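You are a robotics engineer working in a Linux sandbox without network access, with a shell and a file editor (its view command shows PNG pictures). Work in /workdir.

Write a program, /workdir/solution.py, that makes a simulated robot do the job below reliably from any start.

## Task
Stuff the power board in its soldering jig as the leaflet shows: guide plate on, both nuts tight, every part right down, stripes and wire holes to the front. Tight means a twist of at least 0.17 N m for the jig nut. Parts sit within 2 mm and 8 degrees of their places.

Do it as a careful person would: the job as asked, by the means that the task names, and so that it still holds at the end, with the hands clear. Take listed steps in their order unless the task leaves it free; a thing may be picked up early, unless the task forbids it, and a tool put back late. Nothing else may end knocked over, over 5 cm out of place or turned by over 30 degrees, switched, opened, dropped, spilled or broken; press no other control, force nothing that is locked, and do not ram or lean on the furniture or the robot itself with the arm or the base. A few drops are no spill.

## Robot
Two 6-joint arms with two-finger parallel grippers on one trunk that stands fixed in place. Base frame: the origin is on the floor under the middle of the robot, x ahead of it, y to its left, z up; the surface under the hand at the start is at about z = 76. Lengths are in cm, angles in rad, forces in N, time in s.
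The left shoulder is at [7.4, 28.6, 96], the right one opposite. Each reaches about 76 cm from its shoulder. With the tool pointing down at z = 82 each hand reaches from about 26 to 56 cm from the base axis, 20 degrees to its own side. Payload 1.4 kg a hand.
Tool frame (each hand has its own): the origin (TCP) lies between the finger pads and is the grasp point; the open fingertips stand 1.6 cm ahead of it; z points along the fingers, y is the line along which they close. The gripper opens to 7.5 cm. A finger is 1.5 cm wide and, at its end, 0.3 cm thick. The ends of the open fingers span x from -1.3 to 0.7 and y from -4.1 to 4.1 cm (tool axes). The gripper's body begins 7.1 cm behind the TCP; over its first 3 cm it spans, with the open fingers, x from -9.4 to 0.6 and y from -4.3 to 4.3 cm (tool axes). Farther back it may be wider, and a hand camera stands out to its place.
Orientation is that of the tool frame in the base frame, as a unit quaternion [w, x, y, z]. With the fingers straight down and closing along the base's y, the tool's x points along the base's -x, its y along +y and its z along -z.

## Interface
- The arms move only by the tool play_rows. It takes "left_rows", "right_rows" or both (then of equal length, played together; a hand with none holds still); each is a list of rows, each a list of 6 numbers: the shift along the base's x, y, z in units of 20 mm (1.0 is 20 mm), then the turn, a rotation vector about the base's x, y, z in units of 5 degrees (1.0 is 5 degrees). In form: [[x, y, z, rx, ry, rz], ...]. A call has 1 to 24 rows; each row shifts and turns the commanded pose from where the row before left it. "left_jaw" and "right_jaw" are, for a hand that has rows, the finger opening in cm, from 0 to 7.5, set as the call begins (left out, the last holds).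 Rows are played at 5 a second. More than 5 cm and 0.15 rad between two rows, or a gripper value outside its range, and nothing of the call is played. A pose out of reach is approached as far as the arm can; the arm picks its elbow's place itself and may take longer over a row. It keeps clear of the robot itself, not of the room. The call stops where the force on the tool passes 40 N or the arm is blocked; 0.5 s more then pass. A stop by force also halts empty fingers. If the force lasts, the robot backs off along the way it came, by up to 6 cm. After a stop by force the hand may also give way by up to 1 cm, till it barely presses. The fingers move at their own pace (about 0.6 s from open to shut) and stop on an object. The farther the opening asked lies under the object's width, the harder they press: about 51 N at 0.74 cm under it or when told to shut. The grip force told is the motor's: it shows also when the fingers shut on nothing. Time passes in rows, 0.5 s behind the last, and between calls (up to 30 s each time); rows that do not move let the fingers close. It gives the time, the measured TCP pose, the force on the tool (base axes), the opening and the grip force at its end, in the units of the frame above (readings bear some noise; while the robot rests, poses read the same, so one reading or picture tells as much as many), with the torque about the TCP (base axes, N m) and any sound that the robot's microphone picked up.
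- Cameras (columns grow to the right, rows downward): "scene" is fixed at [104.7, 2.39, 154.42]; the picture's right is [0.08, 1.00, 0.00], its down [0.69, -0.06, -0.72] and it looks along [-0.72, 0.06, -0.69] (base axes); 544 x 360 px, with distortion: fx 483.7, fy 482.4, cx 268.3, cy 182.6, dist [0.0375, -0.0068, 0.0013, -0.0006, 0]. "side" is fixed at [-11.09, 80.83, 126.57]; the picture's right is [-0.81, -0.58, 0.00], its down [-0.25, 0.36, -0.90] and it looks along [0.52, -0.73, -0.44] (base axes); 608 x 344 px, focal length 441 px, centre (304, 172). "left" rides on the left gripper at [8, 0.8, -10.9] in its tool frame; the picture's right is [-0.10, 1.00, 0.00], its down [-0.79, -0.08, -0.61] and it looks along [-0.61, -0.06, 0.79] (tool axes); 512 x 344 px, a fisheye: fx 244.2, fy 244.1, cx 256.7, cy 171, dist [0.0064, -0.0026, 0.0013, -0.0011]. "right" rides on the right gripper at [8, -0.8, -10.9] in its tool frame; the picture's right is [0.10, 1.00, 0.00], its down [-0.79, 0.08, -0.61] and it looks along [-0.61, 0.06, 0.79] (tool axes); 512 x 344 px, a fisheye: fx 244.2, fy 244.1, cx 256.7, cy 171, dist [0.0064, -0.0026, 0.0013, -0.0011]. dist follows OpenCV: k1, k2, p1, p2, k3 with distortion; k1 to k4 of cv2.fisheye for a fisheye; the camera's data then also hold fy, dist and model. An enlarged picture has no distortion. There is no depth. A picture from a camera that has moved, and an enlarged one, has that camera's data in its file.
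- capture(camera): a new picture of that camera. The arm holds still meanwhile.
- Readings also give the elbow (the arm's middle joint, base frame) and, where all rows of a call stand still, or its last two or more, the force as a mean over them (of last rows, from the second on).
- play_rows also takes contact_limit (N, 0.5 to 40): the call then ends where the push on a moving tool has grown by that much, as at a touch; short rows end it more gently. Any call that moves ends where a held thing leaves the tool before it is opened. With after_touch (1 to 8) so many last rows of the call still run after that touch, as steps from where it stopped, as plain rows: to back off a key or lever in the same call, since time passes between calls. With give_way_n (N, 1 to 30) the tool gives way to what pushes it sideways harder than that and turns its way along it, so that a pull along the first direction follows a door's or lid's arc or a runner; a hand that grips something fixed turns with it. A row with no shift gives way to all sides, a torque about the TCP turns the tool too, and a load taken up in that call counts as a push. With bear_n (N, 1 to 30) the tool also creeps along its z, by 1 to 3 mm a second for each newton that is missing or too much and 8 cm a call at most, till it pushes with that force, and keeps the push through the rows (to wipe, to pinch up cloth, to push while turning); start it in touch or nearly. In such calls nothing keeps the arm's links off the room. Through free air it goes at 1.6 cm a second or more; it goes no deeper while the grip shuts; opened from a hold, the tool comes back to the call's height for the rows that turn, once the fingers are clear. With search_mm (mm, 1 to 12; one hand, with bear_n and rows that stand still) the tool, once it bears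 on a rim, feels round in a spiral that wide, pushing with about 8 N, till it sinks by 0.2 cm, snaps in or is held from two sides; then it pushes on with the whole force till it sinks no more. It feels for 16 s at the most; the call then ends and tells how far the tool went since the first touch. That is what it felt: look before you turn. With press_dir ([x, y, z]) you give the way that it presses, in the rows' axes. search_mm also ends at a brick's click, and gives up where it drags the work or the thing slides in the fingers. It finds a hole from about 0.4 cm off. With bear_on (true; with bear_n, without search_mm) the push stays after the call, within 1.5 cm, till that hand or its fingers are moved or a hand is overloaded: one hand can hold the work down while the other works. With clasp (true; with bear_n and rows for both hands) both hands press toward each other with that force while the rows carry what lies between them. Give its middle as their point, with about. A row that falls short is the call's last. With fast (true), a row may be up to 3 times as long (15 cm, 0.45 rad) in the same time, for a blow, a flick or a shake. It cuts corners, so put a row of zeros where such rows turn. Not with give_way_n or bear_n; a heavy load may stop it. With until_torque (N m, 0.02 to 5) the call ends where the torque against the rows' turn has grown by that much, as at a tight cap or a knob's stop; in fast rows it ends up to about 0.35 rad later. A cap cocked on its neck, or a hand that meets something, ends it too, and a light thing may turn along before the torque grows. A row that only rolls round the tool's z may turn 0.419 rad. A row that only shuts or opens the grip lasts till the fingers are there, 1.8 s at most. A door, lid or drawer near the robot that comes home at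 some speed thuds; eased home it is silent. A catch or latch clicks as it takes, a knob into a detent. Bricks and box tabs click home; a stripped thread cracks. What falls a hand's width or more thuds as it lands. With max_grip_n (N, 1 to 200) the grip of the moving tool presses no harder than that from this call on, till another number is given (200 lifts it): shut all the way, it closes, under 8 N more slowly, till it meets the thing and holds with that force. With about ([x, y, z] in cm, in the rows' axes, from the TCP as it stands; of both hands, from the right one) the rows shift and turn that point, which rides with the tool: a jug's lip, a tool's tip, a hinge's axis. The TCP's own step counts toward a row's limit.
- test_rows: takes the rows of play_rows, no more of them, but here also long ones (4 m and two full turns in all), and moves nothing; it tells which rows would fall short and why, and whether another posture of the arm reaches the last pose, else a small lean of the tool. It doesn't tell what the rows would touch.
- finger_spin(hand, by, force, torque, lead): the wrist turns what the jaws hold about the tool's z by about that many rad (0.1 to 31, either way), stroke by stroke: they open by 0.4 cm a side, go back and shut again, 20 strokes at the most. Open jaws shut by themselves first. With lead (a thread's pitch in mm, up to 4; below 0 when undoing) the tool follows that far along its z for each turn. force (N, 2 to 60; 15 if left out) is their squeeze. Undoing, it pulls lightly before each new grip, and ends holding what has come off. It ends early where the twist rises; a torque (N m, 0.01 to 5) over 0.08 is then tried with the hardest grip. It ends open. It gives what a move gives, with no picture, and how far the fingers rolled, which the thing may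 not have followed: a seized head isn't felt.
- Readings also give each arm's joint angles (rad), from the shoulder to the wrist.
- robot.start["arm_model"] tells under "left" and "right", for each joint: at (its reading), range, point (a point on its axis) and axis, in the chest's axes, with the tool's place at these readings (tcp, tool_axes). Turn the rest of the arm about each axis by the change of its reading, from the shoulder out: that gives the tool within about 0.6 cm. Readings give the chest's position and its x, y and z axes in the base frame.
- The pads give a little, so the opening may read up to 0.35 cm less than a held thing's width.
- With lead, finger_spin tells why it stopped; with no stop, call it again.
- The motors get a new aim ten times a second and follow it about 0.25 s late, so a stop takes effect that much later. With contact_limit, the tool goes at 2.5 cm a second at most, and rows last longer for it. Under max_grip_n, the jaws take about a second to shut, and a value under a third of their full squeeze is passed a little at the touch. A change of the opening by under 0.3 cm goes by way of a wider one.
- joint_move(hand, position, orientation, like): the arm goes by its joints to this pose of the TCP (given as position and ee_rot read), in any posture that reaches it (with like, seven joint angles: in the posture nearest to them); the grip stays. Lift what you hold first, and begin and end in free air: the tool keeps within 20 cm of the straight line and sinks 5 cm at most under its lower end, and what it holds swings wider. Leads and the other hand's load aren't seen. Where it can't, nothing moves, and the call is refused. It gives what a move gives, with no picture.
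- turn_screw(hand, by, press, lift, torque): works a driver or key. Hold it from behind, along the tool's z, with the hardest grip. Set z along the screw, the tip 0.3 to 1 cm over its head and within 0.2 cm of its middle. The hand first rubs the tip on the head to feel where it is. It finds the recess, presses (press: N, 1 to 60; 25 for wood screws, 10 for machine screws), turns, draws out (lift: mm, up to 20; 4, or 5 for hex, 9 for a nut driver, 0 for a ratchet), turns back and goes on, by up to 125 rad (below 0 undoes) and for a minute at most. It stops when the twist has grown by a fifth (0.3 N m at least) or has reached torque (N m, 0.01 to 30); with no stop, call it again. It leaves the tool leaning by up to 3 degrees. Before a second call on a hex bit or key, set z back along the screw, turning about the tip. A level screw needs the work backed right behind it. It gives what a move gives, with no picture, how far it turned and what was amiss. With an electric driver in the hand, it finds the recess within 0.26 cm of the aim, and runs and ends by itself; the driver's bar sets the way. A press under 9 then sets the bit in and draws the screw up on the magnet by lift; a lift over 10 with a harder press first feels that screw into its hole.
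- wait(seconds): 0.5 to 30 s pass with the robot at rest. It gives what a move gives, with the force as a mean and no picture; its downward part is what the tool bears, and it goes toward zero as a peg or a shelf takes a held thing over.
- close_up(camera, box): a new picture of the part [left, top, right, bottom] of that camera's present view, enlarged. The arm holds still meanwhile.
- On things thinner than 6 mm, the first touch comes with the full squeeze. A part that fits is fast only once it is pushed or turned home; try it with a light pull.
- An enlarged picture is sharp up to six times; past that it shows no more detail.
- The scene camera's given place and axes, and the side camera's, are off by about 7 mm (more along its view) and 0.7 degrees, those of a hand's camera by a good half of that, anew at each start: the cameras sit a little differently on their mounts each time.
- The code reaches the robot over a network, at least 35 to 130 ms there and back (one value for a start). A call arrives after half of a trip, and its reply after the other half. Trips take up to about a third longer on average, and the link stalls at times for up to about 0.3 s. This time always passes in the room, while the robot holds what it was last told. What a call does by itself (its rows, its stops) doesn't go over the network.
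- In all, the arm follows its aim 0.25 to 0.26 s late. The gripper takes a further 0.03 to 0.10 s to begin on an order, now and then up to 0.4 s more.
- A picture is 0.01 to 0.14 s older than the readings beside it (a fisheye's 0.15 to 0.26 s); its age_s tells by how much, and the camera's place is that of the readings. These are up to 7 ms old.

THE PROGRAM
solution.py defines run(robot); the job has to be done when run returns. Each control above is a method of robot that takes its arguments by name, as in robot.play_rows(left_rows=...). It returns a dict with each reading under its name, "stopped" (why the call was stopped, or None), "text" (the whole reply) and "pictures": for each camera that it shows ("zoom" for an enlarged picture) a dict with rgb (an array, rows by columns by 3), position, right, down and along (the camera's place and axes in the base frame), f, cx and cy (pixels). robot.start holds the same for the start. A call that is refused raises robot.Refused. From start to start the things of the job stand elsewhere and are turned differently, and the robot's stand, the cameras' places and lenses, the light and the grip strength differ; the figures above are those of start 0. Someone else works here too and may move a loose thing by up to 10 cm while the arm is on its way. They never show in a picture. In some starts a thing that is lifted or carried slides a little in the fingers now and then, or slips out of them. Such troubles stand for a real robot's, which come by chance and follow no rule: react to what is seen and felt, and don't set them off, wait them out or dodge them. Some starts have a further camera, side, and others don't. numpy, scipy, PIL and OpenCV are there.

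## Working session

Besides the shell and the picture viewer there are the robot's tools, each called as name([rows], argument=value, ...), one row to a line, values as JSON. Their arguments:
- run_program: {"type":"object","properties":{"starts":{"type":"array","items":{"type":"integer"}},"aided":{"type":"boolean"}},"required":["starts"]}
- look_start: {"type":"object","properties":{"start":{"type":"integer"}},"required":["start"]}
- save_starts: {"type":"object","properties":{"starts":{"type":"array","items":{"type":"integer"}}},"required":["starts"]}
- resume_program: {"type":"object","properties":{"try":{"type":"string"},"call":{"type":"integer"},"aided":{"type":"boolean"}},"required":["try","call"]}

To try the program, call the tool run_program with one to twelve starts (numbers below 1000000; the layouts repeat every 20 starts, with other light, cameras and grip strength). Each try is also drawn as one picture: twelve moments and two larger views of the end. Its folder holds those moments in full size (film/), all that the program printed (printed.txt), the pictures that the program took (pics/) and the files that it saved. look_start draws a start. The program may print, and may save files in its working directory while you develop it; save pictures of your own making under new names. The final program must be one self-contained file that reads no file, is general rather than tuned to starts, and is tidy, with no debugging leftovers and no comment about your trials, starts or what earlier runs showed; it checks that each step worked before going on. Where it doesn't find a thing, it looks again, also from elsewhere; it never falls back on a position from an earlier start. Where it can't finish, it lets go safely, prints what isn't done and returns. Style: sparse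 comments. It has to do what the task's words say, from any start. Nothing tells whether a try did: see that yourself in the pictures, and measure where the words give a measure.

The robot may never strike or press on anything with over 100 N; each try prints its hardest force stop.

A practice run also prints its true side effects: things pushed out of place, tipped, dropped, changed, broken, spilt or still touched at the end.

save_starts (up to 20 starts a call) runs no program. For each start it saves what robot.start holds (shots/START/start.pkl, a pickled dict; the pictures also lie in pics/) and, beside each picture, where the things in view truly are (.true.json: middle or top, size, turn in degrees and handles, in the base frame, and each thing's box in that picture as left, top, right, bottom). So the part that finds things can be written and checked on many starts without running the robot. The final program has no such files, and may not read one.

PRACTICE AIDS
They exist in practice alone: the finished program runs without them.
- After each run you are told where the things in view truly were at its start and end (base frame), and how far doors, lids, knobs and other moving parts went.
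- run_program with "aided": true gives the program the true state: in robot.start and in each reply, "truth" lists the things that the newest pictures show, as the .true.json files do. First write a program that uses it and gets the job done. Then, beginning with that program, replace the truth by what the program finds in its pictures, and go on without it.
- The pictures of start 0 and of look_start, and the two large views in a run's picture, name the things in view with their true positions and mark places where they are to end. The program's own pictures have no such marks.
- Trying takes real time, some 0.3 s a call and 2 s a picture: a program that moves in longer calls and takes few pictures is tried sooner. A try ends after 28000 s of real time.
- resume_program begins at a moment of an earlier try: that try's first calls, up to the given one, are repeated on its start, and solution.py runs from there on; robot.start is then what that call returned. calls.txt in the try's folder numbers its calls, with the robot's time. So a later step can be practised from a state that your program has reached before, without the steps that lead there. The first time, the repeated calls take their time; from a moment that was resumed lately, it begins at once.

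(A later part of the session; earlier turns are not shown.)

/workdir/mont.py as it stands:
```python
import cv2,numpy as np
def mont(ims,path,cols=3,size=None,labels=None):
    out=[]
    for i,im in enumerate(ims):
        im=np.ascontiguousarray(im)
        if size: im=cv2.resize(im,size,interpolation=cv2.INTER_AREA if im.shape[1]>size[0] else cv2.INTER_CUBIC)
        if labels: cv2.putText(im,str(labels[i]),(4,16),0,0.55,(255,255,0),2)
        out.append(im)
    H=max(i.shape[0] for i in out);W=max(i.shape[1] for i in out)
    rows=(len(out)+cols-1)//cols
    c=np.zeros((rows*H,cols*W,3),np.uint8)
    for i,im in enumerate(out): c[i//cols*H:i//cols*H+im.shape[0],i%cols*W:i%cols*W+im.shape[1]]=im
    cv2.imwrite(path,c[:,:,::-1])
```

View /workdir/v/a.png

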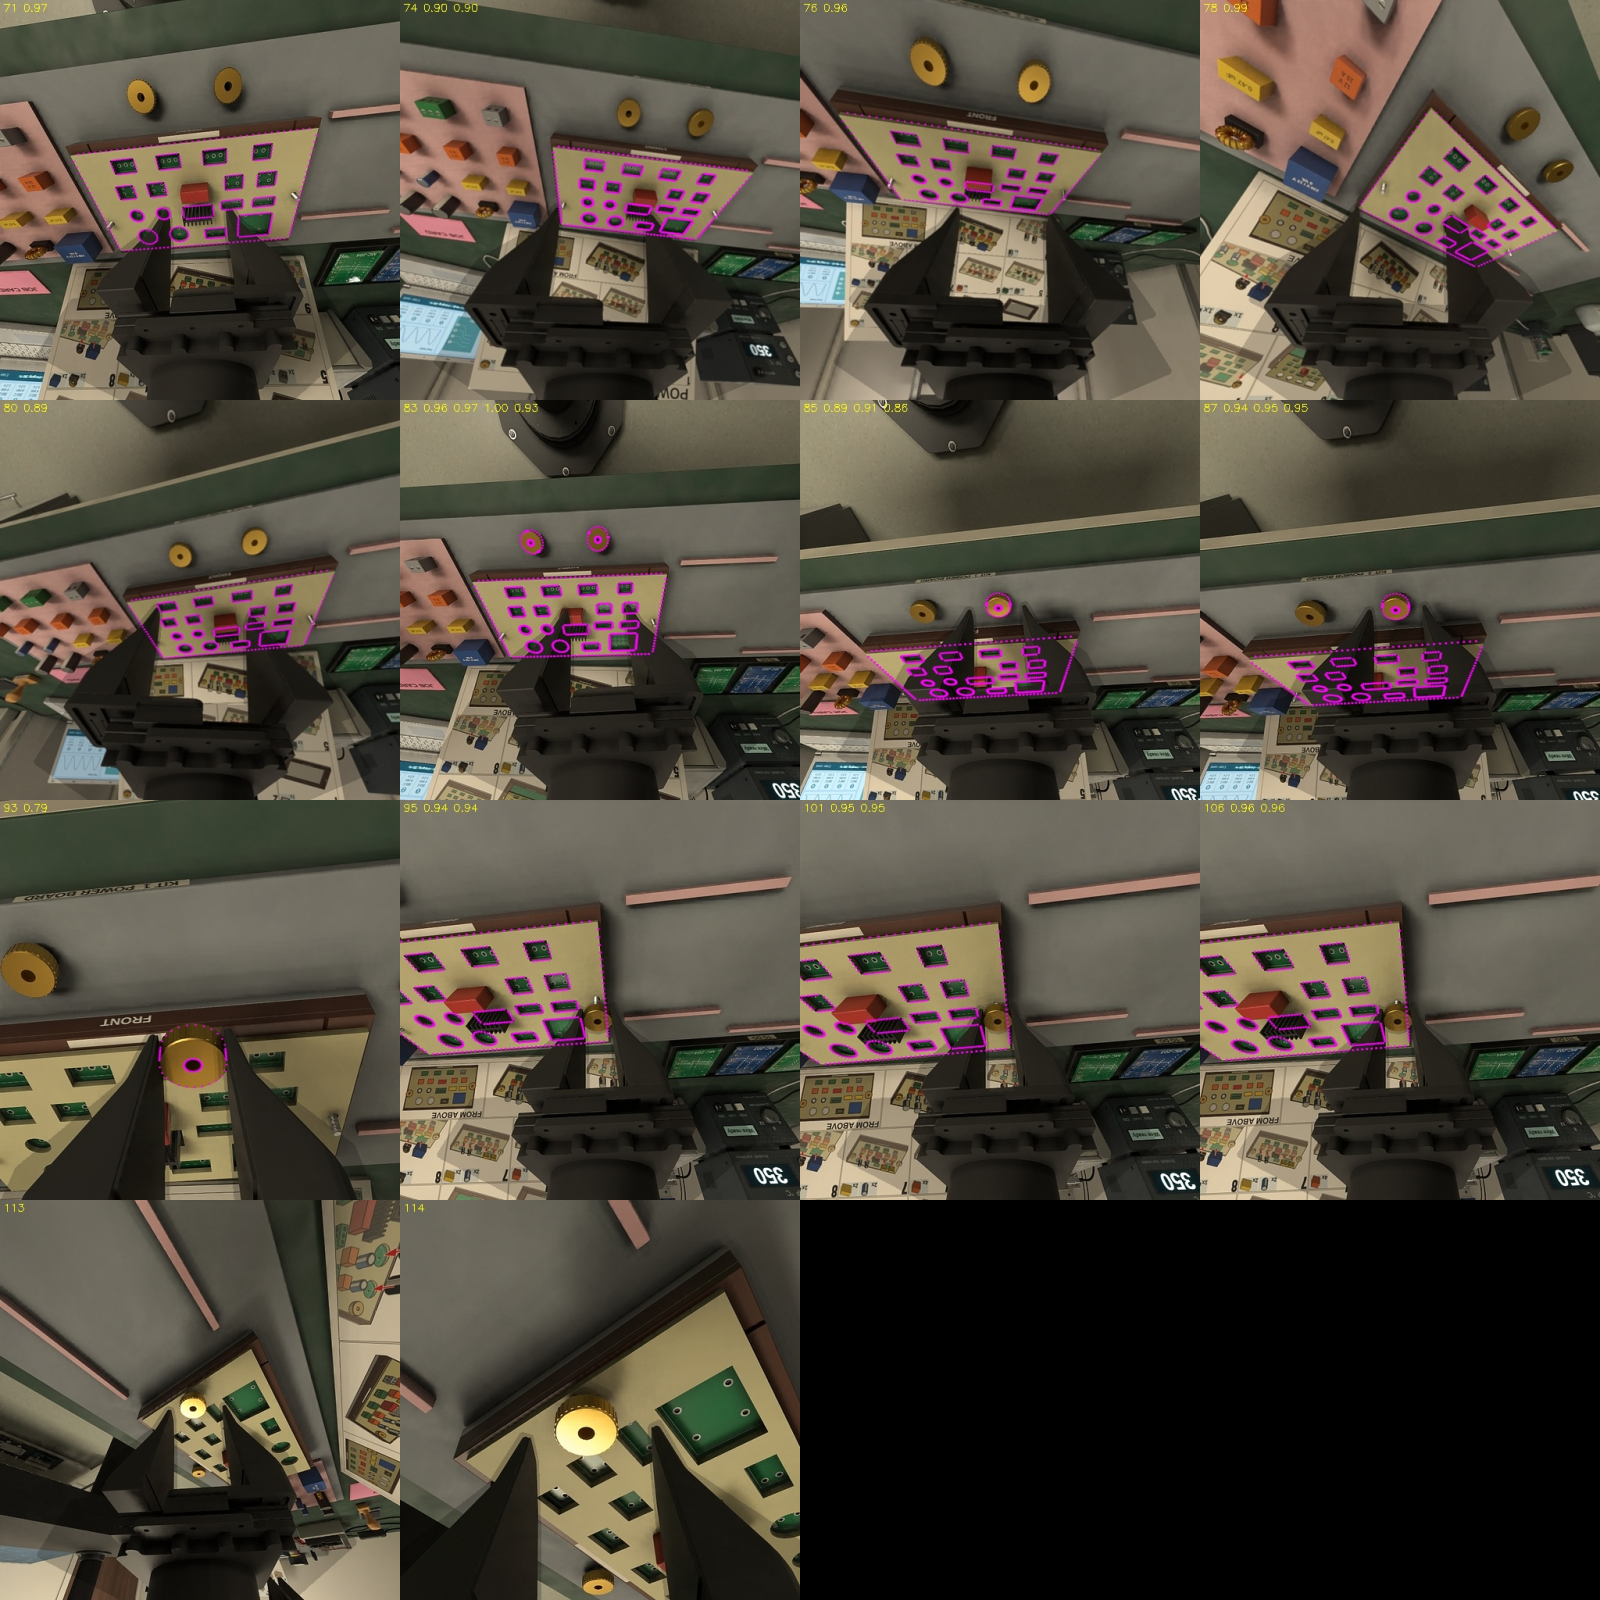

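```bash
cd /workdir && python - <<'E'
import cv2,glob
from mont import mont
ims=[cv2.imread(f'runs/016_start0/o{n:04d}.jpg')[:,:,::-1] for n in (133,137,146,157,169,187)]
mont(ims,'v/b.png',3)
E
```

```text
(no output)
```

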